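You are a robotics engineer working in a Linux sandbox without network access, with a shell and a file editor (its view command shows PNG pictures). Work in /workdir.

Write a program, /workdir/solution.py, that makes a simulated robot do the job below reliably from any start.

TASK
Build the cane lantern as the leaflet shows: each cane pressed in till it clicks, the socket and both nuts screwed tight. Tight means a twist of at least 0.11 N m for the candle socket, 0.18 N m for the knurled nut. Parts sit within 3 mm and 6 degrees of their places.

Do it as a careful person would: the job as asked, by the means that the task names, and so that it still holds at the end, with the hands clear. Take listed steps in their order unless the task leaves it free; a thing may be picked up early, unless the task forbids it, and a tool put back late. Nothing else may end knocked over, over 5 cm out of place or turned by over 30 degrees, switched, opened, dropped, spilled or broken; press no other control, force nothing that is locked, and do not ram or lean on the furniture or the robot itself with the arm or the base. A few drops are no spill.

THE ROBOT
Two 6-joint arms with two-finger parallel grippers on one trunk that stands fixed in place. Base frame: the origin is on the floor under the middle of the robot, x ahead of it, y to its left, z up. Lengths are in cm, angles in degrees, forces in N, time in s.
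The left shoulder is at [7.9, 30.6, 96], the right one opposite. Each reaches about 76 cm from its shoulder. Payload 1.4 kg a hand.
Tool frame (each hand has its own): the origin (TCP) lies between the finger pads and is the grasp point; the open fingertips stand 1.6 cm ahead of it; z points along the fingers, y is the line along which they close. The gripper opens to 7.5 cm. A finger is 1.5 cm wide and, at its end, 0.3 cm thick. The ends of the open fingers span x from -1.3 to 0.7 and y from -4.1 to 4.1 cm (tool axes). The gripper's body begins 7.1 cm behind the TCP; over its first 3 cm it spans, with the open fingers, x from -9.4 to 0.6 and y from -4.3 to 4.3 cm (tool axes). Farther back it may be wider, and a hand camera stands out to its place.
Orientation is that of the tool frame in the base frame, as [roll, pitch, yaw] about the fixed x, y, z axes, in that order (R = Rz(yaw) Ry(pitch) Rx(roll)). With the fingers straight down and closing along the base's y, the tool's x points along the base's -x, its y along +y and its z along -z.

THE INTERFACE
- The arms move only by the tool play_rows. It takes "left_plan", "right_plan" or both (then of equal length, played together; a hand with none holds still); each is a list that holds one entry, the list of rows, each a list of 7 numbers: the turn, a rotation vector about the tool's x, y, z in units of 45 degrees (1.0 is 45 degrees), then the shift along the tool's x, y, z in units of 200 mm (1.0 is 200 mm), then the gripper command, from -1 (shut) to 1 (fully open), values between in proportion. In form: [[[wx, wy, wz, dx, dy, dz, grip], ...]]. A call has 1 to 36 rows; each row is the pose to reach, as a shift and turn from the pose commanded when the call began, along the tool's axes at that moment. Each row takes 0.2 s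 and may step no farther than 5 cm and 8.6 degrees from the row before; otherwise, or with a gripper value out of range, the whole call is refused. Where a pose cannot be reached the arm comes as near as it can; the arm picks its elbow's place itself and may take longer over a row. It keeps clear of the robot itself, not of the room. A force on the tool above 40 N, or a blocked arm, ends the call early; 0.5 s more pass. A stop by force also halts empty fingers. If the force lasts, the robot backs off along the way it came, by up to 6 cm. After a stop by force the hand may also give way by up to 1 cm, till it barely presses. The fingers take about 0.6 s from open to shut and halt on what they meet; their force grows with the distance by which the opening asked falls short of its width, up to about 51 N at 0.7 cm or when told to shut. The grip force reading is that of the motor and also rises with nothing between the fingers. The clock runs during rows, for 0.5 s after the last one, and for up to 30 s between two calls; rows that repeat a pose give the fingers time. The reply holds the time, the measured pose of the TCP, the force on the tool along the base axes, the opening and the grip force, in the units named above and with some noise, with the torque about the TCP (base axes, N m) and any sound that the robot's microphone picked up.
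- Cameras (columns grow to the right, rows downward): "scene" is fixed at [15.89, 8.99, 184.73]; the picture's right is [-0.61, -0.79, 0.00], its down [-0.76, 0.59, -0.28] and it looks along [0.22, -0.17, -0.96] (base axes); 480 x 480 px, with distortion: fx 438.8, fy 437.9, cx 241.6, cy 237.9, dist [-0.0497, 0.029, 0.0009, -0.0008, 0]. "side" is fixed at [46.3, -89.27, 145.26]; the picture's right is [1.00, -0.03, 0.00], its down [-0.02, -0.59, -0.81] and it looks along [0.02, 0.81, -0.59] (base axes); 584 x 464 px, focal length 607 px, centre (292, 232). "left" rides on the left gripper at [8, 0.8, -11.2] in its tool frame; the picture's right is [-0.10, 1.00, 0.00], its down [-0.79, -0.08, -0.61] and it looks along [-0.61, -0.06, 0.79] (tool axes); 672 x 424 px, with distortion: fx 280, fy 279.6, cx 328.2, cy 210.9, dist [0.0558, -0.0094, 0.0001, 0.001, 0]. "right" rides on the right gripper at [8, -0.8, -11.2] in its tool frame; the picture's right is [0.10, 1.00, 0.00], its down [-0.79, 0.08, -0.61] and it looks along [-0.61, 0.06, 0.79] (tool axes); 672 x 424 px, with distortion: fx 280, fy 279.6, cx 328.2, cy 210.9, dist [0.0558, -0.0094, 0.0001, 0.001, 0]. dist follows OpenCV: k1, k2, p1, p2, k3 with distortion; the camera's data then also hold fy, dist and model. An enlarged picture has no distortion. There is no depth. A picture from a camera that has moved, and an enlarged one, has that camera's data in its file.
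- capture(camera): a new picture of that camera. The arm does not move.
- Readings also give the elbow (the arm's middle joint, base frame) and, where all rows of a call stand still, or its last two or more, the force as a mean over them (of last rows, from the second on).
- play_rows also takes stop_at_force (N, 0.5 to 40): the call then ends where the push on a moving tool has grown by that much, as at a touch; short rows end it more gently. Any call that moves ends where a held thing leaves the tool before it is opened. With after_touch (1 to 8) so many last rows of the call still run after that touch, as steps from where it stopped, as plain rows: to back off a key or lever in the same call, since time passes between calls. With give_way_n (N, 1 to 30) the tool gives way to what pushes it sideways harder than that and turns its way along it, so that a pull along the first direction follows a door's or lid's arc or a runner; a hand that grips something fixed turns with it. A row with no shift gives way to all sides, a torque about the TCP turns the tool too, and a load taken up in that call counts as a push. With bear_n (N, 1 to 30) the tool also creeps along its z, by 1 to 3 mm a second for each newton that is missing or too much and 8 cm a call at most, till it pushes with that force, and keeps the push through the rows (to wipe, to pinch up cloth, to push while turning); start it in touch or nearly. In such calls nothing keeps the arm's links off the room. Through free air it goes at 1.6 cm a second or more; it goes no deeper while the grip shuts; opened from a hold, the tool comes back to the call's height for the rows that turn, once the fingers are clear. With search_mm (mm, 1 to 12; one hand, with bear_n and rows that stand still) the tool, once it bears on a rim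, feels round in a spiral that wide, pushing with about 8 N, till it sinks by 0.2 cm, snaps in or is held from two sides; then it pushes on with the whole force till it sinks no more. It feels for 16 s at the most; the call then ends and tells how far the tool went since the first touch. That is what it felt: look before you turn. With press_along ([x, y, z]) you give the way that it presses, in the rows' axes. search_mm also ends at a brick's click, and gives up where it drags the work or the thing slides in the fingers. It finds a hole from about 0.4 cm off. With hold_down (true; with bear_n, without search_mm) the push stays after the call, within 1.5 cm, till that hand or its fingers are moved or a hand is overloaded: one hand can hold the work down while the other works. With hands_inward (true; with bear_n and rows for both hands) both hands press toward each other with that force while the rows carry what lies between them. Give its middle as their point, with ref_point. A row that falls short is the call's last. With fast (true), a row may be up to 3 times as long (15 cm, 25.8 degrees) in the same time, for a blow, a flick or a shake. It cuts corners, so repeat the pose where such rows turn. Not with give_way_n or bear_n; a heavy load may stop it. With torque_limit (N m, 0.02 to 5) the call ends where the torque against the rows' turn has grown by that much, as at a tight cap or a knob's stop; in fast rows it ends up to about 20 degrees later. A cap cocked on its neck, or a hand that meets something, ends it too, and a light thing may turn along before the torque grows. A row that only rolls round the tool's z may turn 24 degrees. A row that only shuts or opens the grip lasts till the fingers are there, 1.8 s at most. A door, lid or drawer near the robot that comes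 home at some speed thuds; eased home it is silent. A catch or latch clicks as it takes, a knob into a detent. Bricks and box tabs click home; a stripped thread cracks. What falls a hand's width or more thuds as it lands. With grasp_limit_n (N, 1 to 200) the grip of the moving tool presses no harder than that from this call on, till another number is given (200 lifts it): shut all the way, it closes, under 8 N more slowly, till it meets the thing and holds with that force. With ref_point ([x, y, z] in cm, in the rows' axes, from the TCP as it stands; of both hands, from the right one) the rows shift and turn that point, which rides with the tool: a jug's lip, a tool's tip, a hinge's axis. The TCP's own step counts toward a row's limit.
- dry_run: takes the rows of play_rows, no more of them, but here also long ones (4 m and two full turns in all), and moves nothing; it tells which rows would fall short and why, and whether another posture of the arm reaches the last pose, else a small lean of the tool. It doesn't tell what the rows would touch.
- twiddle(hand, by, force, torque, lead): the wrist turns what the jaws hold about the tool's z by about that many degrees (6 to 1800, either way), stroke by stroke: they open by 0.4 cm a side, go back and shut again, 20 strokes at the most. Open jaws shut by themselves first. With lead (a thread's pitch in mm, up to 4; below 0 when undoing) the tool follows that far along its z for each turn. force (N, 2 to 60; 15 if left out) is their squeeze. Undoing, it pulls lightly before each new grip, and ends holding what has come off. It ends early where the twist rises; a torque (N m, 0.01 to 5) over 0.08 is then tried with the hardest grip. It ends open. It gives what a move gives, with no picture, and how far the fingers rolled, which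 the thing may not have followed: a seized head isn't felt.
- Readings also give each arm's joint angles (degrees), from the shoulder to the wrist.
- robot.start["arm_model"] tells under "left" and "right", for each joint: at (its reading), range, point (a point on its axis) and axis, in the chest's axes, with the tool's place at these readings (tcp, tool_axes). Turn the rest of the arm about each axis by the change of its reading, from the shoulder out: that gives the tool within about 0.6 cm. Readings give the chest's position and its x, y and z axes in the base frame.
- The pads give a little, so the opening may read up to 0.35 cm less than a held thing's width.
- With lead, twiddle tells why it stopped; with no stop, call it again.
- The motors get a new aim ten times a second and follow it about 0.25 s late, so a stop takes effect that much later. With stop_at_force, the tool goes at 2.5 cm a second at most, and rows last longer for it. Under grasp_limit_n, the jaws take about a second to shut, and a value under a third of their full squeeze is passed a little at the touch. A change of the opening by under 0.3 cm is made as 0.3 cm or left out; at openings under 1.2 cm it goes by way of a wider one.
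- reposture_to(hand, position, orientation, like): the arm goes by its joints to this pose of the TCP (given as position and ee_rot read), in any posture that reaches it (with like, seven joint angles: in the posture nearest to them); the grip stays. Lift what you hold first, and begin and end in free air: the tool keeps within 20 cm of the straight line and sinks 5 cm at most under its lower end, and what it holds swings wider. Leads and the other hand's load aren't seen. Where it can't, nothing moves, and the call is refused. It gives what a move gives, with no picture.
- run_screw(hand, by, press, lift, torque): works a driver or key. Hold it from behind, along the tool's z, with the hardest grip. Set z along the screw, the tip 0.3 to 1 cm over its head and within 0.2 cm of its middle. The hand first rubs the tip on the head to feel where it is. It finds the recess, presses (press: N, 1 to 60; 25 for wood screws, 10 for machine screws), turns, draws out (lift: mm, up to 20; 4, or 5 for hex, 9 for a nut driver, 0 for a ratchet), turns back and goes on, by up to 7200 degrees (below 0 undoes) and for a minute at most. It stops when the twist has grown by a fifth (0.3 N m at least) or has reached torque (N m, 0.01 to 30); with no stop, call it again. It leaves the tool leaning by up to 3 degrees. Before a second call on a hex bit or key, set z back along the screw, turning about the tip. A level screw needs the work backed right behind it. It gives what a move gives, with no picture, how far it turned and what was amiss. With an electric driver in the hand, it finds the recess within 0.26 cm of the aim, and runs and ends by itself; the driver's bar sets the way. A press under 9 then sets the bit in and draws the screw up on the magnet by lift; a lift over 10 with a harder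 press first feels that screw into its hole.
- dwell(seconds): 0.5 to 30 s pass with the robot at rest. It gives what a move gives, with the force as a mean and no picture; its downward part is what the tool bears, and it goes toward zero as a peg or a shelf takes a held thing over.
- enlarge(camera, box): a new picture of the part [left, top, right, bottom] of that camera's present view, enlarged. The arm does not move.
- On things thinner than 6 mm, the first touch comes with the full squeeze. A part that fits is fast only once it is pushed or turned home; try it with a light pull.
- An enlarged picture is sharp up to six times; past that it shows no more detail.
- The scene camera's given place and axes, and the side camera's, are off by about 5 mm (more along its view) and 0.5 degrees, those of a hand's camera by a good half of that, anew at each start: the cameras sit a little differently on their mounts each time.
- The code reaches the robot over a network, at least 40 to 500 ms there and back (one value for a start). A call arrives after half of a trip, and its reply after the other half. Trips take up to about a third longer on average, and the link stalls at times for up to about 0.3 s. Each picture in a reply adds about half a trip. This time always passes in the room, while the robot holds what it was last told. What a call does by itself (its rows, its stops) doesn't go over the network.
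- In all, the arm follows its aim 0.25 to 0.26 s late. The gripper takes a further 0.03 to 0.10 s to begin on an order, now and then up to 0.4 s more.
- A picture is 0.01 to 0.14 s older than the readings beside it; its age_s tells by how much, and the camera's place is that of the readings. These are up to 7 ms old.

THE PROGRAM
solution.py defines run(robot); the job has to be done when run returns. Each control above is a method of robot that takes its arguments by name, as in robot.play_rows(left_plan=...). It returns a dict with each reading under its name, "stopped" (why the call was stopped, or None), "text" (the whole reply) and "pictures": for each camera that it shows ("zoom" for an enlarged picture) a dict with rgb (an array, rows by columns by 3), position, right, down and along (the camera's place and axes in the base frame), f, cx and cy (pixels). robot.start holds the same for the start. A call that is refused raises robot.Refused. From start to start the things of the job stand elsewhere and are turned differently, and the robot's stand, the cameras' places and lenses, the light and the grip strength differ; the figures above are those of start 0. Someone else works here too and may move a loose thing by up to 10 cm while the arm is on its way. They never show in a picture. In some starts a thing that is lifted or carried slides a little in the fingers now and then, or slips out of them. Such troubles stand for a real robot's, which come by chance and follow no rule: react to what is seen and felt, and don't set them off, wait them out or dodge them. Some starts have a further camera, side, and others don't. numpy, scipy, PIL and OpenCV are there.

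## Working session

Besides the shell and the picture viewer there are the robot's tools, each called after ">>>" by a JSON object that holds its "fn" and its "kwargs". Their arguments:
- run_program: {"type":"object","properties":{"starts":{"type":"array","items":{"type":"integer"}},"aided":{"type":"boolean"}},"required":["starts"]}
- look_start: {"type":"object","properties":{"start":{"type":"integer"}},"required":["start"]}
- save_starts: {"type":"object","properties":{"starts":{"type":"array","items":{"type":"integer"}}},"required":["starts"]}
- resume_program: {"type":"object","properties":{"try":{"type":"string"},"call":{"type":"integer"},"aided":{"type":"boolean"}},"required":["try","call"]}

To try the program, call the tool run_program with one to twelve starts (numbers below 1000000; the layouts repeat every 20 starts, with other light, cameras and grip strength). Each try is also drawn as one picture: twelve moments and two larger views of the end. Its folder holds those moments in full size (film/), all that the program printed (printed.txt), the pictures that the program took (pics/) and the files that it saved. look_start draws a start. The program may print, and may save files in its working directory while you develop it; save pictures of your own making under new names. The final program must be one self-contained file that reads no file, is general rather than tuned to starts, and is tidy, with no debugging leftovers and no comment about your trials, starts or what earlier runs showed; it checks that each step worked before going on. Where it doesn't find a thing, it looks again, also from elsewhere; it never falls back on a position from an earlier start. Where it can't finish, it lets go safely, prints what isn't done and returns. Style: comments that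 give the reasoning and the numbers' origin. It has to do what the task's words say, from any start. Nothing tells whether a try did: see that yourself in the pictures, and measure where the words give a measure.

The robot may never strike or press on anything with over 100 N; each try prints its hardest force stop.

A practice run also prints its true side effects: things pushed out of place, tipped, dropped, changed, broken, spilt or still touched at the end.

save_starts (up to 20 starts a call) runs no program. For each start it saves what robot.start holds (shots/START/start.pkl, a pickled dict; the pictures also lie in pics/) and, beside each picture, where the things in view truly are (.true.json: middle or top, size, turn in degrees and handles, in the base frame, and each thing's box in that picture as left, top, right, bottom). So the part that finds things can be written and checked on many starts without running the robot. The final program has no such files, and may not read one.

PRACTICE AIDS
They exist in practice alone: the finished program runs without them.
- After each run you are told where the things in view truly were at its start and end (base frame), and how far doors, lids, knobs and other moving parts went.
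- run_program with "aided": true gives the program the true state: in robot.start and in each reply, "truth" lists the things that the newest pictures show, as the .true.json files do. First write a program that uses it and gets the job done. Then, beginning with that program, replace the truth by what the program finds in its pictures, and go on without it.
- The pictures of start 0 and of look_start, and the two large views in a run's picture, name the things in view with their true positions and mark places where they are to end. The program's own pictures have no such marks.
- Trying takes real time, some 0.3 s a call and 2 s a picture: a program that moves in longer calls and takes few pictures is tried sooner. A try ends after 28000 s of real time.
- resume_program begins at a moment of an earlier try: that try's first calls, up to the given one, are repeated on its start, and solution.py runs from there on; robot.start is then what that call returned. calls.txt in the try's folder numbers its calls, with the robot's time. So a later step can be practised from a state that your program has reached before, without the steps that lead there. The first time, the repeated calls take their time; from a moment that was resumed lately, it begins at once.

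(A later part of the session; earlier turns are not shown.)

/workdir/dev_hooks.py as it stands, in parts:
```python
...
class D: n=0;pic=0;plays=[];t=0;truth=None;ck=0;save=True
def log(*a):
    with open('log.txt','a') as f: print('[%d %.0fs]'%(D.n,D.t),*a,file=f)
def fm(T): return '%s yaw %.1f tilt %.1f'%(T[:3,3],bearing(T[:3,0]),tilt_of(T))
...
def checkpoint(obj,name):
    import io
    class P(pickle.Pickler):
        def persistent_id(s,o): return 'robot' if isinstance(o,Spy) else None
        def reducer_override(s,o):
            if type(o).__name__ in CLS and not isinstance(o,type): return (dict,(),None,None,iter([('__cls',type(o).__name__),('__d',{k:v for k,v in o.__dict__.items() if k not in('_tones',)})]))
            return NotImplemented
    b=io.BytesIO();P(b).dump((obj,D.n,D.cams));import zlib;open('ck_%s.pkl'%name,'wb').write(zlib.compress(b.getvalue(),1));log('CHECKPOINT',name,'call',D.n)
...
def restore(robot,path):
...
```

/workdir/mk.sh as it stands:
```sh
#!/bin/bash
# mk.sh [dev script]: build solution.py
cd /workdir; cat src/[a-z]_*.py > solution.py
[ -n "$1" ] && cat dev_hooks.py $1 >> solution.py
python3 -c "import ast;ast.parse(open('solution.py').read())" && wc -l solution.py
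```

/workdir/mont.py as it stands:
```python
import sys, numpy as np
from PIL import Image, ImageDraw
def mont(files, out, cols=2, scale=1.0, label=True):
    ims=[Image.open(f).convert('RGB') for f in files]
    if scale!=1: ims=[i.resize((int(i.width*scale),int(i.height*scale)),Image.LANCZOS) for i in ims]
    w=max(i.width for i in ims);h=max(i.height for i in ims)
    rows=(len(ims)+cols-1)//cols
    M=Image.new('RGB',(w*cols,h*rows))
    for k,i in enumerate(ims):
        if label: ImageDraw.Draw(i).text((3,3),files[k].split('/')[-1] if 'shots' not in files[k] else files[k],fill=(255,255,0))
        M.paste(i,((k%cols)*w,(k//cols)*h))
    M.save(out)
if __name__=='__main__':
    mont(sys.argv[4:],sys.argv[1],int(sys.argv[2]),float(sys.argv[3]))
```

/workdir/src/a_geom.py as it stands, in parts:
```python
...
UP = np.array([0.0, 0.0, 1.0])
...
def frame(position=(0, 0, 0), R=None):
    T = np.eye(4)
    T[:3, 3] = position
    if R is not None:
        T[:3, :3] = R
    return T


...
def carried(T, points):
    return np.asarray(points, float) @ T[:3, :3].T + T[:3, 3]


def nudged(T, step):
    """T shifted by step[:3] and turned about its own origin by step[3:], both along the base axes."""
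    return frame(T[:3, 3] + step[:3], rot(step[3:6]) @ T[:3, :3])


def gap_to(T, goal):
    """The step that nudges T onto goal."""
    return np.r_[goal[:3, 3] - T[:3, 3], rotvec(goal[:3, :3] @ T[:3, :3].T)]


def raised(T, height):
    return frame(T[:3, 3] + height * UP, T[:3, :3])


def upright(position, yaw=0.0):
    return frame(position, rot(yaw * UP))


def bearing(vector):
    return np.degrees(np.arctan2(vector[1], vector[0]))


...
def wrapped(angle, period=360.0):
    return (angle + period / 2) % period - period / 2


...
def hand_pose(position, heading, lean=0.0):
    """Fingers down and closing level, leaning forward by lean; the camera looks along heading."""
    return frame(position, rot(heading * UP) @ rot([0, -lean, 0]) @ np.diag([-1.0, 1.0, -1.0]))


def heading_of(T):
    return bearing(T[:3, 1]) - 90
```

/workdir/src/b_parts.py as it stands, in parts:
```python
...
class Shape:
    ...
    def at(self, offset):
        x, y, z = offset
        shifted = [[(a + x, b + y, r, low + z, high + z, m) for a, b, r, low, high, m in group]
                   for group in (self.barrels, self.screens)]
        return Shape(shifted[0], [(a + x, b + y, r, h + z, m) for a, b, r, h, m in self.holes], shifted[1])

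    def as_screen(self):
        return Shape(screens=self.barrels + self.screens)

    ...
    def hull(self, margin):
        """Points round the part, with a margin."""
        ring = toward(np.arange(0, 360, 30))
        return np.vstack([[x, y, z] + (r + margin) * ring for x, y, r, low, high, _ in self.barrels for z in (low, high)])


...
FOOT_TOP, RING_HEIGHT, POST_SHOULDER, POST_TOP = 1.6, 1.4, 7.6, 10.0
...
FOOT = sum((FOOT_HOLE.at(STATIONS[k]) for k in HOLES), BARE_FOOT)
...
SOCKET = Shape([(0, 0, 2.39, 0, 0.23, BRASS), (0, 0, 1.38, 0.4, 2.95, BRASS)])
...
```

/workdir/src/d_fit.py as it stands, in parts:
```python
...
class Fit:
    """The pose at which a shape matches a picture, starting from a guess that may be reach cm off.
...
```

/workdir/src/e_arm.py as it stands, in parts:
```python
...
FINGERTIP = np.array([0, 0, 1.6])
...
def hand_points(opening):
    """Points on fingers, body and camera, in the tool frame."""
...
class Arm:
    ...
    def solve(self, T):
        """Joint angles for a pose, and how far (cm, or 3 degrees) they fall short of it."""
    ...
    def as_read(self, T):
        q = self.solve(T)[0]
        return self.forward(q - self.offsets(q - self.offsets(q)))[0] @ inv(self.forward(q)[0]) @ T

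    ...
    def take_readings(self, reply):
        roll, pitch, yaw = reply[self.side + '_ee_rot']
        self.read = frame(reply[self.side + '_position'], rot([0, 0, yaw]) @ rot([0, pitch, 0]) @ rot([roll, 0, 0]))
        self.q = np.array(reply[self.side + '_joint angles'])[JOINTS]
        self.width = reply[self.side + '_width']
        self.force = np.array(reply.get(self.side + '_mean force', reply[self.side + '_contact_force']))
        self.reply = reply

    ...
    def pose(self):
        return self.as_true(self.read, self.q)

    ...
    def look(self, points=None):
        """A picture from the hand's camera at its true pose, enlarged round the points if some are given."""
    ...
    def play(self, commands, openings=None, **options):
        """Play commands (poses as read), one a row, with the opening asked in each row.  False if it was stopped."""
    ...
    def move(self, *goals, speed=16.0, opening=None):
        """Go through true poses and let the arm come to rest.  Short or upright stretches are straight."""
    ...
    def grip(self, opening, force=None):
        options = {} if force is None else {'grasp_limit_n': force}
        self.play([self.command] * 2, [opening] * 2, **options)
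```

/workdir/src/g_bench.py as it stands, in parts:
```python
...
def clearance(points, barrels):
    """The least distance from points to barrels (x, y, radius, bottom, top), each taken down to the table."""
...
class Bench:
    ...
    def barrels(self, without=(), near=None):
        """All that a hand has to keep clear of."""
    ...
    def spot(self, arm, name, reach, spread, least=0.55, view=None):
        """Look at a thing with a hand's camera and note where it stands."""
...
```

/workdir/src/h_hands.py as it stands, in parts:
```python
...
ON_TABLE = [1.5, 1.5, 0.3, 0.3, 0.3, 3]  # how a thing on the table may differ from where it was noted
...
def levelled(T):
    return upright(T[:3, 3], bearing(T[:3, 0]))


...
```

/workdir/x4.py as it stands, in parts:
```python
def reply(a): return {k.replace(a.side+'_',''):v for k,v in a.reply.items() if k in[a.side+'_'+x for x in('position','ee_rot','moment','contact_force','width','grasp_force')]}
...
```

>>> {"fn": "resume_program", "kwargs": {"try": "012_start0", "call": 86}}

```text
start 0: the program ran to its end; ended at 464 s after 42 calls; force stops 0; side effects: lantern socket is still touched; picture: runs/015_start0/film.png
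truly, at the start (base frame, cm): lantern foot middle [51.2, -14.7, 79.0], turned 93.0 degrees; short candle middle [34.9, -6.6, 75.9], turned 107.0 degrees; lantern glass middle [35.3, -20.3, 77.8], turned 59.0 degrees; lantern ring middle [50.6, 6.3, 74.7], turned -74.0 degrees; candle socket middle [61.5, -27.8, 75.5], turned -55.0 degrees; lantern cane middle [39.5, 23.0, 78.7], turned -90.0 degrees; lantern cane middle [43.3, 23.0, 78.7], turned -90.0 degrees; lantern cane middle [47.1, 23.0, 78.7], turned -90.0 degrees; lantern cane middle [50.9, 23.0, 78.7], turned -90.0 degrees; lantern cane middle [54.7, 23.0, 78.7], turned -90.0 degrees; lantern cane middle [58.5, 23.0, 78.7], turned -90.0 degrees; lantern cane middle [39.5, -39.0, 78.7], turned -90.0 degrees; lantern cane middle [43.3, -39.0, 78.7], turned -90.0 degrees; lantern cane middle [47.1, -39.0, 78.7], turned -90.0 degrees; lantern cane middle [50.9, -39.0, 78.7], turned -90.0 degrees; lantern cane middle [54.7, -39.0, 78.7], turned -90.0 degrees
truly, at the end (base frame, cm): lantern foot middle [41.1, -10.6, 79.0], turned 22.0 degrees; short candle middle [33.6, -5.6, 75.9], turned 114.0 degrees; lantern glass middle [35.3, -20.3, 77.8], turned 59.0 degrees; lantern ring middle [50.6, 6.3, 74.7], turned -74.0 degrees; candle socket middle [41.1, -10.6, 77.7], turned 169.0 degrees; lantern cane middle [39.5, 23.0, 78.7], turned -90.0 degrees; lantern cane middle [43.3, 23.0, 78.7], turned -90.0 degrees; lantern cane middle [47.1, 23.0, 78.7], turned -90.0 degrees; lantern cane middle [50.9, 23.0, 78.7], turned -90.0 degrees; lantern cane middle [54.7, 23.0, 78.7], turned -90.0 degrees; lantern cane middle [58.5, 23.0, 78.7], turned -90.0 degrees; lantern cane middle [39.5, -39.0, 78.7], turned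 -90.0 degrees; lantern cane middle [43.3, -39.0, 78.7], turned -90.0 degrees; lantern cane middle [47.1, -39.0, 78.7], turned -90.0 degrees; lantern cane middle [50.9, -39.0, 78.7], turned -90.0 degrees; lantern cane middle [54.7, -39.0, 78.7], turned -90.0 degrees
```

```bash
cd /workdir/runs/015_start0; cat log.txt | cut -c1-700; ls; cd /workdir; python3 mont.py tmp/m.png 3 0.7 runs/015_start0/s0*.jpg
```

```text
[89 169s]    fit f0089_1.jpg r2.4 sup 0.99 n 83 step [-0.18 -0.76 -0.5  -0.13 -0.03 -0.  ]
[95 177s]    fit f0095_2.jpg r2.4 sup 0.98 n 49 step [-0.04 -0.13 -0.09  0.15 -0.58 -0.02]
[101 189s] take 1.4297397073310663 put 12.62424038690709
[104 194s]    fit f0104_3.jpg r2.4 sup 1.00 n 71 step [-0.09 -0.08 -0.33 -0.   -0.11 -0.  ]
[110 202s]    fit f0110_4.jpg r2.4 sup 1.00 n 48 step [ 0.02 -0.16 -0.04  0.26 -0.62  0.08]
[110 202s] held [-0.18 -0.13  2.67] 2.85
[113 209s]    fit f0113_5.jpg r7.8 sup 0.94 n 433 step [-0.08  0.01  0.04 -0.03  0.04 -0.07]
[114 210s] z 2.2 [-0.   -0.06  2.18] -0.0043763875046920475 [-8.1 -4.4 -0.1]
[115 211s] z 1.6 [0.05 0.   1.58] -0.02666429677060478 [-0.4  0.1 -0.3]
[116 212s] z 1.2 [-0.16 -0.01  0.98] -0.23906862424061615 [-9.6 -5.1 -0.3]
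[117 214s] z 0.9 [0.03 0.04 0.66] -0.4815714005892602 [ 0.6  0.1 -1.5]
[118 215s] z 0.6 [0.04 0.06 0.67] -0.414182295693422 [ 2.5  1.5 -1.5]
[119 216s] z 0.3 [0.04 0.04 0.63] -0.08691108644318035 [-2.5 -1.1 -1.2]
[120 216s] CHECKPOINT onstud call 120
[121 290s]    twiddle {'fingers rolled': 93.0, 'strokes': 5}
[121 290s] time: 289.9 | left_position: [14.8, 53.97, 93.6] | left_ee_rot: [179.9, 5.9, -108.1] | left_contact_force: [0.1, 0.1, -0.8] | left_mean force: [0.17, -0.19, -0.14] | left_moment: [0.01, -0.01, 0.02] | left_width: 7.5 | left_grasp_force: 0.1 | left_joint angles: [-70.0, 1.3, 0.0, 112.6, 60.2, 90.3, 1.9] | left_elbow: [6.9, 32.38, 122.38] | right_position: [42.78, -9.27, 78.41] | right_ee_rot: [-177.4, 0.0, 88.5] | right_contact_force: [-0.9, 
 [-0.22  0.14  0.15]
[123 364s]    twiddle {'fingers rolled': 3.0, 'strokes': 3}
[123 364s] time: 364.1 | left_position: [14.8, 53.97, 93.6] | left_ee_rot: [179.9, 5.9, -108.1] | left_contact_force: [0.4, 0.2, -0.1] | left_mean force: [-0.03, 0.14, -0.12] | left_moment: [0.02, 0.01, -0.01] | left_width: 7.5 | left_grasp_force: 0.1 | left_joint angles: [-70.0, 1.3, 0.0, 112.6, 60.2, 90.3, 1.9] | left_elbow: [6.9, 32.38, 122.38] | right_position: [42.52, -9.4, 78.4] | right_ee_rot: [-177.9, -0.5, 88.3] | right_contact_force: [0.2, 0 
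 [-0.45  0.03  0.15]
[125 434s]    twiddle {'fingers rolled': 3.0, 'strokes': 3}
[125 434s] time: 433.6 | left_position: [14.8, 53.97, 93.6] | left_ee_rot: [179.9, 5.9, -108.1] | left_contact_force: [-0.4, -0.1, 0.4] | left_mean force: [-0.22, -0.37, 0.24] | left_moment: [-0.01, 0.03, -0.02] | left_width: 7.5 | left_grasp_force: 0.0 | left_joint angles: [-70.0, 1.3, 0.0, 112.6, 60.2, 90.3, 1.9] | left_elbow: [6.9, 32.38, 122.38] | right_position: [42.01, -9.39, 77.48] | right_ee_rot: [-176.9, -0.2, 88.5] | right_contact_force: [-0 
 [-1.    0.05 -0.77]
[127 464s]    twiddle {'stopped': 'the arm has no room for the strokes', 'fingers rolled': 3.0, 'strokes': 3}
[127 464s] time: 463.6 | left_position: [14.8, 53.97, 93.6] | left_ee_rot: [179.9, 5.9, -108.1] | left_contact_force: [-0.1, 0.5, 0.4] | left_moment: [0.01, 0.01, 0.02] | left_width: 7.5 | left_grasp_force: 0.1 | left_joint angles: [-70.0, 1.3, 0.0, 112.6, 60.2, 90.3, 1.9] | left_elbow: [6.9, 32.38, 122.38] | right_position: [40.8, -9.57, 77.4] | right_ee_rot: [-176.4, -1.4, 88.3] | right_contact_force: [3.5, -0.2, 2.2] | right_moment: [-0.02, 0.17, 0 
 [-2.22 -0.03 -0.84]
calls.txt
ck_onstud.pkl
f0089_1.jpg
f0095_2.jpg
f0104_3.jpg
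f0110_4.jpg
f0113_5.jpg
film
film.png
log.txt
pics
plays.pkl
printed.txt
s0120_on.jpg
s0122_tw.jpg
s0124_tw.jpg
s0126_tw.jpg
s0128_tw.jpg
solution.py
```

View /workdir/tmp/m.png

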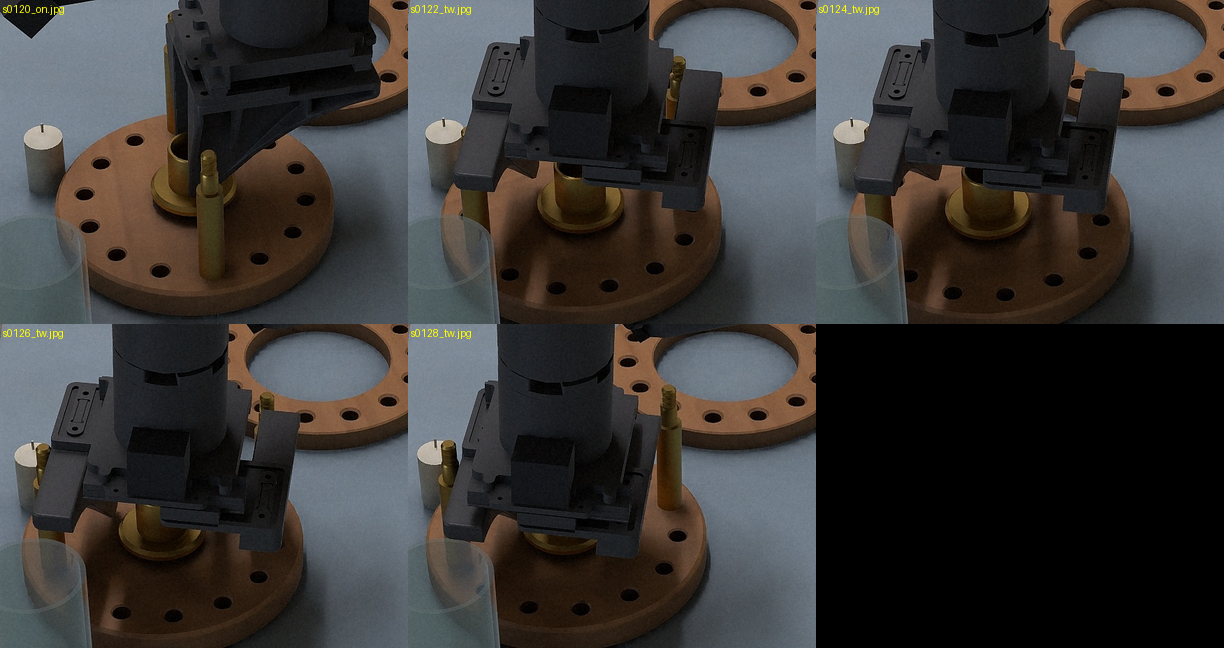

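```bash
cd /workdir; python3 mont.py tmp/m.png 2 1.2 runs/015_start0/s0120*.jpg runs/015_start0/s0128*.jpg; ls runs/015_start0/film runs/015_start0/pics; cat runs/015_start0/calls.txt | tail -12 | cut -c1-300
```

```text
runs/015_start0/film:
00_163s.png
01_173s.png
02_182s.png
03_182s.png
04_194s.png
05_207s.png
06_290s.png
07_364s.png
08_434s.png
09_434s.png
10_464s.png
11_464s.png

runs/015_start0/pics:
109_zoom.json
109_zoom.png
112_zoom.json
112_zoom.png
119_zoom.json
119_zoom.png
130_zoom.json
130_zoom.png
136_zoom.json
136_zoom.png
140_zoom.json
140_zoom.png
147_zoom.json
147_zoom.png
150_zoom.json
150_zoom.png
153_zoom.json
153_zoom.png
156_zoom.json
156_zoom.png
159_zoom.json
159_zoom.png
117 213.5 s play_rows
118 214.6 s play_rows
119 215.7 s play_rows
120 215.9 s enlarge
121 289.9 s twiddle
122 290.0 s enlarge
123 364.1 s twiddle
124 364.2 s enlarge
125 433.6 s twiddle
126 433.8 s enlarge
127 463.6 s twiddle
128 463.7 s enlarge
```

View /workdir/tmp/m.png

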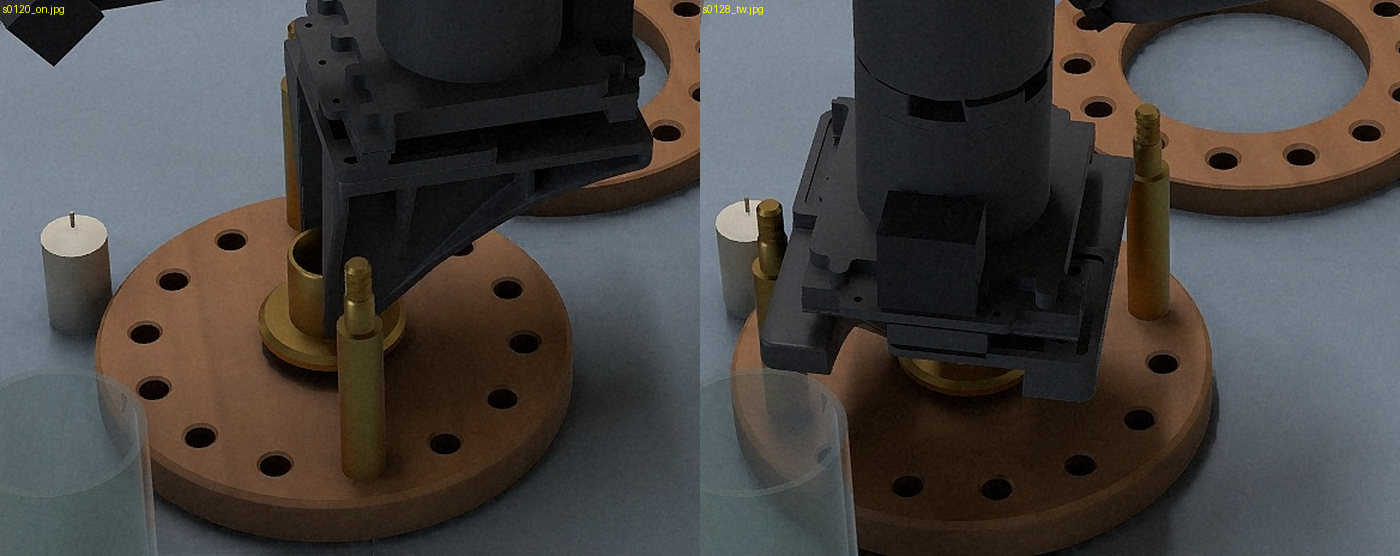

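```bash
cd /workdir
cat >> dev_hooks.py <<'EOF'
def tr(name):
    for t in D.truth or []:
        if t['name']==name: return {k:v for k,v in t.items() if k not in('name','box','size','foot_top_z')}
EOF
cat > x6.py <<'EOF'
@dev_run
def run(robot):
    h=restore(robot,'/workdir/runs/015_start0/ck_onstud.pkl');b=h.bench;a=h.arms[0]
    mid=a.held[1,3];a.load=None;a.grip(3.7)
    pts=hand_points(3.7)
    def hand(hd): 
        return hand_pose(b.poses['foot'][:3,3]+(FOOT_TOP+1.5)*UP,hd)@frame(-FINGERTIP-[0,mid,0])
    for i in range(30):
        h0=heading_of(a.pose);h0=h0+wrapped(bearing(b.poses['foot'][:3,0])+90-h0,180)
        if i==0: log([(d,round(clearance(carried(hand(h0+d),pts),b.barrels()[b.barrels()[:,4]>b.table+7]),2)) for d in range(-60,61,5)])
        a0=heading_of(a.pose)
        rows=[a.as_read(hand(x)) for x in np.linspace(a0,h0+35,int(abs(h0+35-a0)/7)+2)[1:]]
        a.play(rows+rows[-1:]*2);g0=gap_to(a.pose,hand(h0+35))
        a.grip(0,15);g1=gap_to(a.pose,hand(h0+35));w=a.width
        rows=[a.as_read(hand(x)) for x in np.linspace(h0+35,h0-35,11)[1:]]
        ok=a.play(rows+rows[-1:]*1,torque_limit=.15);g2=gap_to(a.pose,hand(h0-35))
        log(i,'ok',ok,'w',w,g0,g1,g2,a.force,a.reply['right_moment'])
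        a.grip(3.7)
        D.save=i%6==0
        v=a.look(carried(b.poses['foot'],FOOT.hull(.5)))
        b.poses['socket']=raised(b.poses['foot'],FOOT_TOP+.3);b.poses['foot']=levelled(b.spot(a,'foot',.6,ON_TABLE,view=v).pose);del b.poses['socket']
        f=Fit(v,SOCKET,raised(b.poses['foot'],FOOT_TOP+.3),[.03,.03,.3,.1,.1,.1],.4)
        log('    ',fm(b.poses['foot']),'sock h %.2f'%(f.pose[2,3]-b.poses['foot'][2,3]-FOOT_TOP),tr('candle socket'),tr('lantern foot'))
        if not ok: 
            checkpoint(h,'seated');break
EOF
./mk.sh x6.py
```

```text
1253 solution.py
```

>>> {"fn": "resume_program", "kwargs": {"try": "015_start0", "call": 120, "aided": true}}

```text
start 0: the program ran to its end; ended at 386 s after 86 calls; force stops 0; side effects: none; picture: runs/016_start0/film.png
truly, at the start (base frame, cm): lantern foot middle [51.2, -14.7, 79.0], turned 93.0 degrees; short candle middle [34.9, -6.6, 75.9], turned 107.0 degrees; lantern glass middle [35.3, -20.3, 77.8], turned 59.0 degrees; lantern ring middle [50.6, 6.3, 74.7], turned -74.0 degrees; candle socket middle [61.5, -27.8, 75.5], turned -55.0 degrees; lantern cane middle [39.5, 23.0, 78.7], turned -90.0 degrees; lantern cane middle [43.3, 23.0, 78.7], turned -90.0 degrees; lantern cane middle [47.1, 23.0, 78.7], turned -90.0 degrees; lantern cane middle [50.9, 23.0, 78.7], turned -90.0 degrees; lantern cane middle [54.7, 23.0, 78.7], turned -90.0 degrees; lantern cane middle [58.5, 23.0, 78.7], turned -90.0 degrees; lantern cane middle [39.5, -39.0, 78.7], turned -90.0 degrees; lantern cane middle [43.3, -39.0, 78.7], turned -90.0 degrees; lantern cane middle [47.1, -39.0, 78.7], turned -90.0 degrees; lantern cane middle [50.9, -39.0, 78.7], turned -90.0 degrees; lantern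 cane middle [54.7, -39.0, 78.7], turned -90.0 degrees
truly, at the end (base frame, cm): lantern foot middle [44.5, -10.7, 79.0], turned 78.0 degrees; short candle middle [34.5, -6.4, 75.9], turned 107.0 degrees; lantern glass middle [35.3, -20.3, 77.8], turned 59.0 degrees; lantern ring middle [50.6, 6.3, 74.7], turned -74.0 degrees; candle socket middle [44.5, -10.7, 77.3], turned -62.0 degrees; lantern cane middle [39.5, 23.0, 78.7], turned -90.0 degrees; lantern cane middle [43.3, 23.0, 78.7], turned -90.0 degrees; lantern cane middle [47.1, 23.0, 78.7], turned -90.0 degrees; lantern cane middle [50.9, 23.0, 78.7], turned -90.0 degrees; lantern cane middle [54.7, 23.0, 78.7], turned -90.0 degrees; lantern cane middle [58.5, 23.0, 78.7], turned -90.0 degrees; lantern cane middle [39.5, -39.0, 78.7], turned -90.0 degrees; lantern cane middle [43.3, -39.0, 78.7], turned -90.0 degrees; lantern cane middle [47.1, -39.0, 78.7], turned -90.0 degrees; lantern cane middle [50.9, -39.0, 78.7], turned -90.0 degrees; lantern cane middle [54.7, -39.0, 78.7], turned -90.0 degrees
Traceback (most recent call last):
  File "solution.py", line 1222, in run
    try: body(spy)
         ~~~~^^^^^
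  File "solution.py", line 1249, in run
    b.poses['socket']=raised(b.poses['foot'],FOOT_TOP+.3);b.poses['foot']=levelled(b.spot(a,'foot',.6,ON_TABLE,view=v).pose);del b.poses['socket']
                                                                                   ~~~~~~^^^^^^^^^^^^^^^^^^^^^^^^^^^^^
  File "solution.py", line 983, in spot
    raise Lost('the %s is not where it was' % name)
<run_path>.Lost: the foot is not where it was
```

```bash
cd /workdir/runs/016_start0; grep -v '^\[[0-9 s]*\]    fit.*r2.4' log.txt | cut -c1-330 | sed "s/'centre'://g; s/'tilt'://g; s/'yaw'://g" | head -60
```

```text
[121 217s] [(-60, np.float64(0.07)), (-55, np.float64(-0.3)), (-50, np.float64(-0.07)), (-45, np.float64(0.12)), (-40, np.float64(0.42)), (-35, np.float64(0.81)), (-30, np.float64(1.02)), (-25, np.float64(1.32)), (-20, np.float64(1.48)), (-15, np.float64(1.65)), (-10, np.float64(1.56)), (-5, np.float64(1.57)), (0, np.float64(1.6
[124 225s] 0 ok True w 2.88 [-0.05  0.07  0.14  0.07 -0.47  0.43] [ 0.08  0.03  0.08 -0.13 -0.4   0.23] [ 0.2  -0.05  0.13 -0.03 -0.5  -0.56] [3.  1.5 0.9] [0.02, 0.03, 0.03]
[126 226s]    fit f0126_1.jpg r7.8 sup 0.94 n 393 step [-0.11 -0.13 -0.01  0.06  0.04 -0.12]
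[126 226s]      [ 44.14 -10.27  74.07] yaw 98.4 tilt 0.0 sock h 0.43 { [43.2, -9.8, 77.7],  -114.0,  0} { [43.2, -9.8, 79.0],  100.0,  0}
[129 235s] 1 ok True w 2.85 [-0.21  0.   -0.1  -0.23  0.08  0.51] [ 0.04 -0.08  0.02 -0.15 -0.27  0.11] [ 0.13  0.02  0.05  0.17 -0.56 -0.88] [1.9 0.9 1.1] [0.14, -0.1, 0.04]
[131 236s]    fit f0131_3.jpg r7.8 sup 0.93 n 397 step [-0.09 -0.07  0.01  0.07  0.03 -0.03]
[131 236s]      [ 44.22 -10.35  74.08] yaw 98.3 tilt 0.0 sock h 0.40 { [43.3, -9.9, 77.6],  177.0,  0} { [43.3, -9.9, 79.0],  99.0,  0}
[134 245s] 2 ok True w 2.79 [ 0.01  0.03  0.23  0.06 -0.17  0.29] [ 0.04 -0.02  0.09 -0.21 -0.19  0.18] [ 0.19 -0.01  0.14 -0.   -0.71 -0.61] [1.7 0.9 0.3] [0.16, -0.11, 0.01]
[136 246s]    fit f0136_5.jpg r7.8 sup 0.94 n 396 step [-0.04 -0.09 -0.03  0.05  0.04  0.09]
[136 246s]      [ 44.31 -10.38  74.06] yaw 98.4 tilt 0.0 sock h 0.38 { [43.4, -10.0, 77.6],  109.0,  0} { [43.4, -10.0, 79.0],  100.0,  0}
[139 255s] 3 ok True w 2.85 [-0.13  0.03  0.11 -0.01  0.03  0.38] [ 0.03  0.02  0.08 -0.27 -0.41  0.28] [ 0.14  0.04  0.11  0.21 -0.47 -0.71] [2.2 0.4 0.5] [0.11, -0.05, 0.08]
[141 257s]    fit f0141_7.jpg r7.8 sup 0.94 n 400 step [-0.06 -0.03  0.03  0.06  0.05  0.12]
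[141 257s]      [ 44.36 -10.43  74.09] yaw 98.6 tilt 0.0 sock h 0.36 { [43.5, -10.1, 77.6],  42.0,  0} { [43.5, -10.1, 79.0],  100.0,  0}
[144 265s] 4 ok True w 2.88 [-0.02  0.09  0.12  0.07 -0.03  0.49] [ 0.04 -0.01  0.11 -0.21 -0.19  0.19] [ 0.15  0.05  0.15  0.23 -0.69 -0.8 ] [1.7 1.3 0.1] [0.11, -0.08, 0.03]
[146 267s]    fit f0146_9.jpg r7.8 sup 0.93 n 398 step [-0.13 -0.03 -0.02  0.07  0.05 -0.1 ]
[146 267s]      [ 44.41 -10.56  74.07] yaw 98.5 tilt 0.0 sock h 0.33 { [43.5, -10.1, 77.6],  -27.0,  0} { [43.5, -10.1, 79.0],  100.0,  0}
[149 276s] 5 ok True w 2.82 [-0.04  0.06  0.12  0.14 -0.24  0.6 ] [ 0.08  0.02  0.1  -0.13 -0.25  0.3 ] [ 0.19  0.    0.14  0.01 -0.72 -0.7 ] [2.1 1.2 0.3] [0.06, 0.01, 0.05]
[151 277s]    fit f0151_11.jpg r7.8 sup 0.94 n 397 step [-0.1  -0.11 -0.01  0.06  0.05 -0.01]
[151 277s]      [ 44.53 -10.64  74.06] yaw 98.4 tilt 0.0 sock h 0.31 { [43.6, -10.2, 77.5],  -96.0,  0} { [43.6, -10.2, 79.0],  100.0,  0}
[154 286s] 6 ok True w 2.82 [-0.02  0.07  0.27  0.01 -0.39  0.29] [-0.03 -0.02  0.1  -0.14 -0.25  0.09] [ 0.03  0.09  0.13  0.18 -0.56 -0.71] [ 3.1  1.3 -0.2] [-0.02, -0.1, 0.05]
[156 287s]    fit f0156_13.jpg r7.8 sup 0.93 n 397 step [-0.07 -0.07  0.03  0.05  0.06  0.24]
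[156 287s]      [ 44.62 -10.7   74.09] yaw 98.7 tilt 0.0 sock h 0.29 { [43.7, -10.3, 77.5],  -161.0,  0} { [43.7, -10.3, 79.0],  100.0,  0}
[159 296s] 7 ok True w 2.85 [-0.08  0.11  0.11 -0.06 -0.17  0.32] [ 0.05  0.    0.05 -0.12 -0.53  0.22] [ 0.13  0.06  0.11 -0.05 -0.88 -0.78] [ 1.5  0.4 -0.5] [0.11, -0.12, 0.02]
[161 297s]    fit f0161_15.jpg r7.8 sup 0.93 n 402 step [-0.14 -0.09 -0.02  0.05  0.07 -0.05]
[161 297s]      [ 44.73 -10.82  74.08] yaw 98.6 tilt 0.0 sock h 0.27 { [43.8, -10.3, 77.5],  132.0,  0} { [43.8, -10.3, 79.0],  100.0,  0}
[164 306s] 8 ok True w 2.88 [-0.11 -0.06  0.06 -0.13 -0.11  0.17] [-0.02 -0.06  0.07 -0.05 -0.32  0.17] [ 0.1  -0.01  0.08  0.23 -0.45 -0.92] [ 8.5  2.  -0.1] [0.12, -0.11, 0.08]
[166 307s]    fit f0166_17.jpg r7.8 sup 0.93 n 399 step [-0.08 -0.01  0.    0.08  0.02 -0.06]
[166 307s]      [ 44.75 -10.9   74.08] yaw 98.6 tilt 0.0 sock h 0.24 { [43.9, -10.4, 77.5],  63.0,  0} { [43.9, -10.4, 79.0],  100.0,  0}
[169 315s] 9 ok True w 2.82 [-0.29 -0.03 -0.15 -0.15  0.31  0.5 ] [-0.01 -0.08  0.03 -0.42 -0.27  0.2 ] [ 0.12 -0.1   0.08  0.26 -0.37 -0.78] [-3.2 -1.8  0.4] [0.2, -0.06, 0.12]
[171 316s]    fit f0171_19.jpg r7.8 sup 0.93 n 400 step [-0.1  -0.1  -0.01  0.08  0.04 -0.07]
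[171 316s]      [ 44.87 -10.99  74.07] yaw 98.5 tilt 0.0 sock h 0.22 { [43.9, -10.5, 77.4],  -7.0,  0} { [43.9, -10.5, 79.0],  100.0,  0}
[174 325s] 10 ok True w 2.85 [ 0.02  0.03  0.2   0.08 -0.31  0.43] [ 0.12 -0.06  0.19 -0.05 -0.46  0.24] [ 0.19 -0.01  0.27  0.2  -0.77 -0.76] [-2.3 -1.  -0.4] [0.17, -0.1, 0.03]
[176 326s]    fit f0176_21.jpg r7.8 sup 0.95 n 400 step [-0.02 -0.02  0.    0.08  0.06 -0.01]
[176 326s]      [ 44.89 -11.    74.07] yaw 98.5 tilt 0.0 sock h 0.20 { [44.0, -10.5, 77.4],  -71.0,  0} { [44.0, -10.5, 79.0],  100.0,  0}
[179 335s] 11 ok True w 2.85 [-0.17  0.06 -0.01 -0.14 -0.11  0.52] [-0.05 -0.06  0.07 -0.21 -0.33  0.32] [ 0.12 -0.07  0.13  0.18 -0.55 -0.87] [-2.6 -2.1  1.6] [0.11, -0.01, 0.11]
[181 336s]    fit f0181_23.jpg r7.8 sup 0.93 n 398 step [-0.11 -0.08  0.01  0.11  0.02  0.12]
[181 336s]      [ 44.98 -11.1   74.08] yaw 98.6 tilt 0.0 sock h 0.17 { [44.1, -10.6, 77.4],  -139.0,  0} { [44.1, -10.6, 79.0],  100.0,  0}
[184 344s] 12 ok True w 2.88 [-0.04  0.1   0.24  0.1  -0.44  0.24] [ 0.03 -0.    0.23 -0.1  -0.52  0.04] [ 0.15  0.03  0.32  0.28 -0.58 -0.65] [-1.3 -0.6 -0.8] [0.12, -0.09, 0.01]
[186 346s]    fit f0186_25.jpg r7.8 sup 0.94 n 404 step [-0.08 -0.11  0.01  0.09  0.04 -0.06]
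[186 346s]      [ 45.1  -11.16  74.09] yaw 98.5 tilt 0.0 sock h 0.14 { [44.2, -10.7, 77.4],  152.0,  0} { [44.2, -10.7, 79.0],  100.0,  0}
[189 354s] 13 ok True w 2.82 [-0.11  0.03  0.06 -0.07 -0.03  0.37] [ 0.   -0.03  0.05 -0.19 -0.32  0.17] [ 0.13  0.09  0.11  0.19 -0.55 -0.62] [-1.9 -0.7  0. ] [0.04, -0.09, 0.07]
[191 356s]    fit f0191_27.jpg r7.8 sup 0.94 n 403 step [-0.12 -0.09 -0.01  0.1   0.02 -0.24]
[191 356s]      [ 45.21 -11.26  74.07] yaw 98.3 tilt 0.0 sock h 0.12 { [44.3, -10.8, 77.4],  82.0,  0} { [44.3, -10.8, 79.0],  99.0,  0}
[194 364s] 14 ok True w 2.85 [-0.02 -0.01  0.15  0.09 -0.17  0.23] [-0.03 -0.05  0.01 -0.19 -0.32  0.23] [ 0.12  0.03  0.04  0.16 -0.87 -0.76] [ 1.   1.  -0.1] [0.12, -0.03, 0.08]
[196 366s]    fit f0196_29.jpg r7.8 sup 0.94 n 403 step [-0.07 -0.06 -0.02  0.08  0.06  0.05]
[196 366s]      [ 45.28 -11.32  74.05] yaw 98.4 tilt 0.0 sock h 0.11 { [44.4, -10.9, 77.3],  15.0,  0} { [44.4, -10.9, 79.0],  99.0,  0}
[199 376s] 15 ok True w 2.88 [-0.02  0.13  0.23  0.09 -0.3   0.38] [ 0.07  0.06  0.14 -0.12 -0.39  0.18] [ 0.22 -0.11  0.14 -0.19 -0.72 -1.51] [2.6 2.2 0.6] [-0.03, 0.0, 0.09]
[201 377s]    fit f0201_31.jpg r7.8 sup 0.93 n 427 step [-0.01 -0.09  0.03  0.07  0.07 -4.26]
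[201 377s]      [ 45.37 -11.32  74.09] yaw 94.1 tilt 0.0 sock h 0.09 { [44.5, -10.8, 77.3],  -39.0,  0} { [44.5, -10.8, 79.0],  95.0,  0}
[204 385s]    play_rows {'stopped': 'stopped in row 5 (right hand): the torque grew by the amount asked; the commanded pose is now the measured one', 'stopped in row 5 (right hand)': 'the torque grew by the amount asked; the commanded pose is now the measured one'}
[204 385s] 16 ok False w 2.82 [-0.15 -0.03 -0.1  -0.18 -0.01  0.22] [-0.07 -0.16 -0.06 -0.33 -0.16  0.22] [  0.09  -0.2   -0.05  -0.29  -0.21 -43.87] [-3.  -0.7  0.3] [-0.04, -0.08, -0.13]
[206 386s]    fit f0206_33.jpg r7.8 sup 0.23 n 458 step [ 0.17 -0.02 -0.03 -0.   -0.01  3.1 ]
[206 386s] Traceback (most recent call last):
  File "solution.py", line 1222, in run
    try: body(spy)
         ~~~~^^^^^
  File "solution.py", line 1249, in run
    b.poses['socket']=raised(b.poses['foot'],FOOT_TOP+.3);b.poses['foot']=levelled(b.spot(a,'foot',.6,ON_TABLE,view=v).pose);del b.poses['socket']
                                                                                   ~~~~~~^^^^^^^^^^^^^^^^^^^^^^^^^^^^^
  File "solution.py", line 983, in spot
```

```bash
cd /workdir; cat >> dev_hooks.py <<'EOF'
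def sync(h,robot,n):
    D.n=n
    for a in h.arms: a.take_readings(robot.start);a.command=a.read.copy();a.opening=a.width;a.load=None
def ty(n): return (tr(n) or {}).get('yaw')
EOF
cat > x7.py <<'EOF'
@dev_run
def run(robot):
    h=restore(robot,'/workdir/runs/015_start0/ck_onstud.pkl');b=h.bench;a=h.arms[0];mid=a.held[1,3];sync(h,robot,205);a.opening=3.7;D.save=False
    b.poses['foot']=upright([45.4,-11.25,74.07],76.6)
    def hand(hd): 
        return hand_pose(b.poses['foot'][:3,3]+(FOOT_TOP+1.3)*UP,hd)@frame(-FINGERTIP-[0,mid,0])
    def see(yaw):
        v=a.look(carried(b.poses['foot'],FOOT.hull(.5)));F=b.poses['foot']
        fs=[Fit(v,FOOT+SOCKET.at([0,0,1.7]).as_screen(),F@upright(0,y),ON_TABLE,.8) for y in yaw];f=max(fs,key=lambda f:f.support)
        b.poses['foot']=levelled(f.pose);log('  foot',fm(f.pose),f.support,ty('candle socket'),ty('lantern foot'))
    see([0])
    for B,sp in((0,1),(0,1),(4,1),(8,1),(14,1),(22,1),(30,1),(30,3)):
        h0=heading_of(a.pose);h0=h0+wrapped(bearing(b.poses['foot'][:3,0])+90-h0,180)
        a.move(hand(h0+15),speed=4)
        for held in(0,1):
            if held: a.move(hand(h0+15),speed=4);a.grip(0,200)
            for k in range(3):
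                c=a.command;base=a.as_read(hand(h0+15-4*sp*k))
                rows=[nudged(c,gap_to(base,a.as_read(hand(h0+15-4*sp*k-sp*j*.5)))) for j in range(1,9)]
                ok=a.play(rows,**({'bear_n':B} if B and held else {}))
                log('B',B,held,k,'lag',a.solve(a.read)[0]-a.solve(a.command)[0],a.force,a.reply['right_moment'],a.width)
                if B and held: log(a.reply['text'].split('chest axes')[-1][60:400])
        a.grip(3.7)
        a.command=a.read.copy()
        see([0,-5,-10,-15*sp])
EOF
./mk.sh x7.py
```

```text
1257 solution.py
```

>>> {"fn": "resume_program", "kwargs": {"try": "016_start0", "call": 205, "aided": true}}

```text
start 0: the program ran to its end; ended at 545 s after 89 calls; force stops 0; side effects: lantern socket is still touched; picture: runs/017_start0/film.png
truly, at the start (base frame, cm): lantern foot middle [51.2, -14.7, 79.0], turned 93.0 degrees; short candle middle [34.9, -6.6, 75.9], turned 107.0 degrees; lantern glass middle [35.3, -20.3, 77.8], turned 59.0 degrees; lantern ring middle [50.6, 6.3, 74.7], turned -74.0 degrees; candle socket middle [61.5, -27.8, 75.5], turned -55.0 degrees; lantern cane middle [39.5, 23.0, 78.7], turned -90.0 degrees; lantern cane middle [43.3, 23.0, 78.7], turned -90.0 degrees; lantern cane middle [47.1, 23.0, 78.7], turned -90.0 degrees; lantern cane middle [50.9, 23.0, 78.7], turned -90.0 degrees; lantern cane middle [54.7, 23.0, 78.7], turned -90.0 degrees; lantern cane middle [58.5, 23.0, 78.7], turned -90.0 degrees; lantern cane middle [39.5, -39.0, 78.7], turned -90.0 degrees; lantern cane middle [43.3, -39.0, 78.7], turned -90.0 degrees; lantern cane middle [47.1, -39.0, 78.7], turned -90.0 degrees; lantern cane middle [50.9, -39.0, 78.7], turned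 -90.0 degrees; lantern cane middle [54.7, -39.0, 78.7], turned -90.0 degrees
truly, at the end (base frame, cm): lantern foot middle [44.4, -10.1, 79.0], turned 48.0 degrees; short candle middle [34.5, -6.4, 75.9], turned 107.0 degrees; lantern glass middle [35.3, -20.3, 77.8], turned 59.0 degrees; lantern ring middle [50.6, 6.3, 74.7], turned -74.0 degrees; candle socket middle [44.4, -10.1, 77.3], turned -97.0 degrees; lantern cane middle [39.5, 23.0, 78.7], turned -90.0 degrees; lantern cane middle [43.3, 23.0, 78.7], turned -90.0 degrees; lantern cane middle [47.1, 23.0, 78.7], turned -90.0 degrees; lantern cane middle [50.9, 23.0, 78.7], turned -90.0 degrees; lantern cane middle [54.7, 23.0, 78.7], turned -90.0 degrees; lantern cane middle [58.5, 23.0, 78.7], turned -90.0 degrees; lantern cane middle [39.5, -39.0, 78.7], turned -90.0 degrees; lantern cane middle [43.3, -39.0, 78.7], turned -90.0 degrees; lantern cane middle [47.1, -39.0, 78.7], turned -90.0 degrees; lantern cane middle [50.9, -39.0, 78.7], turned -90.0 degrees; lantern cane middle [54.7, -39.0, 78.7], turned -90.0 degrees
```

```bash
cd /workdir/runs/017_start0; grep -v 'fit f\|^ *$\|^\[[0-9 s]*\] *$' log.txt | cut -c1-260 | head -90
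```

```text
[206 0s]   foot [ 45.37 -11.14  74.08] yaw 76.6 tilt 0.1 0.9434889434889435 -62.0 78.0
[208 390s] B 0 0 0 lag [ 0.07  0.45 -0.59  0.43  0.24 -0.61] [1.9 1.8 0. ] [-0.03, 0.05, -0.02] 3.69
[209 392s] B 0 0 1 lag [ 0.08  0.14  0.23 -0.22  0.23 -0.81] [-0.8  1.  -1.7] [-0.01, -0.07, 0.0] 3.69
[210 395s] B 0 0 2 lag [ 0.16  0.28  0.09 -0.26  0.41 -0.13] [ 4.   0.8 -1.2] [0.02, 0.02, 0.08] 3.69
[213 400s] B 0 1 0 lag [ 0.12 -0.28 -0.13 -0.17  0.23 -1.46] [ 0.2 -0.9  0.7] [0.16, -0.11, 0.15] 2.82
[214 402s] B 0 1 1 lag [ 0.3  -0.22 -0.19  0.06  0.35 -1.28] [-9.3 -3.9  1.1] [0.22, -0.32, 0.19] 2.82
[215 404s] B 0 1 2 lag [ 0.27 -0.39  0.03 -0.44  0.22 -1.51] [3.1 1.5 1.2] [-0.2, 0.18, 0.19] 2.82
[217 406s]   foot [ 45.27 -10.96  74.07] yaw 68.1 tilt 0.1 0.9497607655502392 -71.0 69.0
[219 410s] B 0 0 0 lag [0.13 0.26 0.16 0.1  0.05 0.9 ] [ 9.6  4.9 -2.8] [-0.04, 0.02, 0.09] 3.72
[220 412s] B 0 0 1 lag [-0.08  0.48 -0.    0.36  0.01  0.88] [ 1.9  0.7 -0.1] [-0.01, 0.01, 0.03] 3.72
[221 415s] B 0 0 2 lag [-0.19  0.64 -0.3   0.44 -0.05  0.68] [1.5 0.7 0.6] [-0.01, 0.01, 0.05] 3.72
[224 420s] B 0 1 0 lag [-0.07 -0.04 -0.17  0.13 -0.17 -0.41] [4.9 1.4 0.6] [0.12, -0.01, 0.26] 2.82
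[225 422s] B 0 1 1 lag [ 0.01  0.31 -0.71  0.62 -0.16 -0.52] [0.1 0.8 1.8] [0.11, -0.18, 0.2] 2.82
[226 424s] B 0 1 2 lag [ 0.08  0.07 -0.2   0.21 -0.13 -0.45] [-0.8  0.8  0.9] [0.06, -0.01, 0.24] 2.82
[228 426s]   foot [ 45.13 -10.82  74.06] yaw 62.6 tilt 0.1 0.9330254041570438 -81.0 64.0
[230 430s] B 4 0 0 lag [-0.24  0.4  -0.29  0.23 -0.05  0.11] [ 1.4  0.6 -0.2] [-0.02, 0.0, 0.04] 3.72
[231 432s] B 4 0 1 lag [-0.1   0.39  0.29 -0.05  0.03  0.36] [ 0.8  0.8 -1.4] [0.0, -0.02, 0.03] 3.72
[232 434s] B 4 0 2 lag [-0.    0.29  0.66 -0.3   0.06  0.46] [2.1 1.3 0.2] [0.0, 0.04, 0.08] 3.72
[235 439s] B 4 1 0 lag [-0.1   0.05  0.07 -0.68  0.09 -1.94] [2.1 0.  5.9] [0.06, 0.05, 0.38] 2.79
[236 442s] B 4 1 1 lag [-0.04  0.08  0.03 -0.73  0.12 -2.07] [2.6 0.6 7.3] [-0.13, 0.12, 0.43] 2.79
[237 444s] B 4 1 2 lag [ 0.04 -0.12  0.37 -1.14  0.34 -2.4 ] [2.8 1.2 7.8] [-0.15, 0.24, 0.41] 2.79
[239 445s]   foot [ 45.08 -10.74  74.01] yaw 55.1 tilt 0.1 0.9367396593673966 -89.0 56.0
[241 449s] B 8 0 0 lag [-0.2   0.85 -0.07 -0.62 -0.02  0.2 ] [3.1 0.6 2.2] [0.0, -0.04, 0.04] 3.69
[242 452s] B 8 0 1 lag [-0.23  0.83  0.05 -0.69 -0.24  0.27] [-0.5 -0.8  3.5] [0.01, -0.07, 0.01] 3.69
[243 454s] B 8 0 2 lag [-0.16  0.9  -0.09 -0.68 -0.24  0.24] [-0.7 -0.7  2.1] [0.02, -0.01, 0.09] 3.69
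[246 459s] B 8 1 0 lag [-0.15  0.91  0.08 -0.85 -0.61 -2.35] [2.9 0.4 9.3] [-0.21, 0.1, 0.43] 2.79
[247 461s] B 8 1 1 lag [ 0.04  0.78  0.36 -1.38 -0.34 -2.66] [ 0.8 -0.6 10. ] [-0.05, 0.01, 0.47] 2.79
[248 464s] B 8 1 2 lag [ 0.06  1.   -0.07 -1.31 -0.39 -2.64] [ 2.7  1.7 10.6] [-0.24, 0.12, 0.51] 2.79
[250 465s]   foot [ 45.23 -10.67  73.93] yaw 47.8 tilt 0.1 0.9299516908212561 -96.0 49.0
[252 469s] B 14 0 0 lag [ 0.04  0.16  1.16 -2.25 -0.25  1.33] [3.9 1.6 7.5] [-0.07, 0.13, 0.08] 3.69
[253 471s] B 14 0 1 lag [ 0.1   0.66  0.24 -1.48 -0.01  1.  ] [6.4 1.7 7.3] [-0.06, 0.12, 0.05] 3.69
[254 474s] B 14 0 2 lag [-0.08  0.56  0.5  -1.79 -0.15  0.92] [-4.3 -2.3  8.4] [0.01, 0.04, 0.1] 3.69
[257 479s] B 14 1 0 lag [ 0.15  0.57  0.68 -1.47  0.02 -1.35] [-3.4 -3.8 13.8] [-0.28, 0.22, 0.55] 2.82
[257 479s] , 1.0]]
[258 481s] B 14 1 1 lag [ 0.16  0.6   0.62 -1.69  0.01 -2.64] [-0.8 -1.5 15.3] [-0.08, 0.01, 0.56] 2.82
[259 483s] B 14 1 2 lag [-0.01  0.69  0.49 -1.62 -0.03 -2.11] [-3.3 -2.7 16.6] [-0.13, -0.06, 0.41] 2.82
[261 485s]   foot [ 45.19 -10.57  73.85] yaw 47.8 tilt 0.2 0.9271070615034168 -96.0 49.0
[263 489s] B 22 0 0 lag [-0.06  0.7   0.21 -1.14 -0.44  1.24] [ 2.2  0.9 13.5] [-0.11, 0.01, 0.07] 3.72
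[264 491s] B 22 0 1 lag [-0.07  0.83 -0.06 -1.01 -0.13  1.25] [ 1.7  0.6 13.7] [-0.11, 0.06, 0.07] 3.72
[265 493s] B 22 0 2 lag [-0.18  0.67  0.23 -1.43 -0.26  0.93] [ 1.6 -0.1 12.7] [-0.2, 0.07, 0.07] 3.72
[268 498s] B 22 1 0 lag [-0.07  0.78  0.3  -1.03 -0.27 -1.36] [ 6.2  2.6 20.7] [-0.59, 0.53, 0.4] 2.82
[268 498s] , 1.0]]
[269 501s] B 22 1 1 lag [-0.    0.9   0.14 -1.18 -0.23 -2.89] [ 0.  -0.6 23.5] [-0.27, -0.12, 0.6] 2.82
[269 501s] , 1.0]]
[270 503s] B 22 1 2 lag [-0.14  1.05 -0.14 -1.03 -0.29 -2.53] [ 1.5 -0.5 23.9] [-0.27, -0.05, 0.5] 2.82
[272 504s]   foot [ 45.2  -10.6   73.76] yaw 47.4 tilt 0.2 0.9271070615034168 -96.0 48.0
[274 509s] B 30 0 0 lag [ 0.1   0.41  0.74 -1.67 -0.56  1.32] [ 2.1  0.4 20.1] [-0.22, 0.1, 0.1] 3.72
[275 511s] B 30 0 1 lag [-0.06  0.59  0.47 -1.56 -0.45  1.07] [ 0.2 -0.6 20.9] [-0.18, 0.1, 0.09] 3.72
[276 513s] B 30 0 2 lag [-0.04  0.59  0.48 -1.68 -0.32  0.89] [-1.3 -0.4 20.5] [-0.23, 0.1, 0.1] 3.72
[279 518s] B 30 1 0 lag [-0.18  0.85  0.3  -0.97 -0.71 -1.07] [-2.9 -2.5 28.3] [-0.25, -0.05, 0.54] 2.82
[279 518s] , 1.0]]
[280 521s] B 30 1 1 lag [-0.06  1.08  0.2  -0.89 -0.7  -2.95] [-0.8 -1.5 30.9] [-0.22, -0.17, 0.57] 2.82
[280 521s] , 1.0]]
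[281 523s] B 30 1 2 lag [-0.13  1.32  0.08 -0.9  -0.47 -2.22] [-1.1 -2.6 30.6] [-0.22, -0.07, 0.48] 2.82
[281 523s] , 1.0]]
[283 524s]   foot [ 44.95 -10.67  73.42] yaw 47.3 tilt 0.5 0.8886363636363637 -97.0 48.0
[285 528s] B 30 0 0 lag [-0.    0.34  0.57 -1.78 -0.48  0.79] [ 1.7  0.3 28.3] [-0.35, 0.34, 0.1] 3.72
[286 531s] B 30 0 1 lag [-0.26  0.59  0.11 -1.68 -0.23  0.53] [-0.4 -3.5 29.5] [-0.22, 0.27, 0.15] 3.75
[287 533s] B 30 0 2 lag [-0.7   0.94 -0.05 -1.73 -0.12  0.09] [-4.  -4.5 28.8] [-0.26, 0.2, 0.11] 3.75
[290 539s] B 30 1 0 lag [ 0.18  0.87 -0.31 -0.48  0.09 -1.92] [-0.2 -2.1 30.9] [-0.18, -0.05, 0.46] 2.82
[291 541s] B 30 1 1 lag [-0.24  0.68  0.14 -0.94  0.04 -1.14] [ 2.7 -0.5 32. ] [-0.52, 0.58, 0.42] 2.76
[291 541s] , 1.0]]
[292 544s] B 30 1 2 lag [-0.21  1.15  0.13 -1.13  0.43 -2.5 ] [ 0.6 -2.6 31.2] [-0.27, 0.37, 0.6] 2.79
[294 545s]   foot [ 44.8  -10.53  73.22] yaw 47.4 tilt 0.5 0.8834498834498834 -97.0 48.0
```

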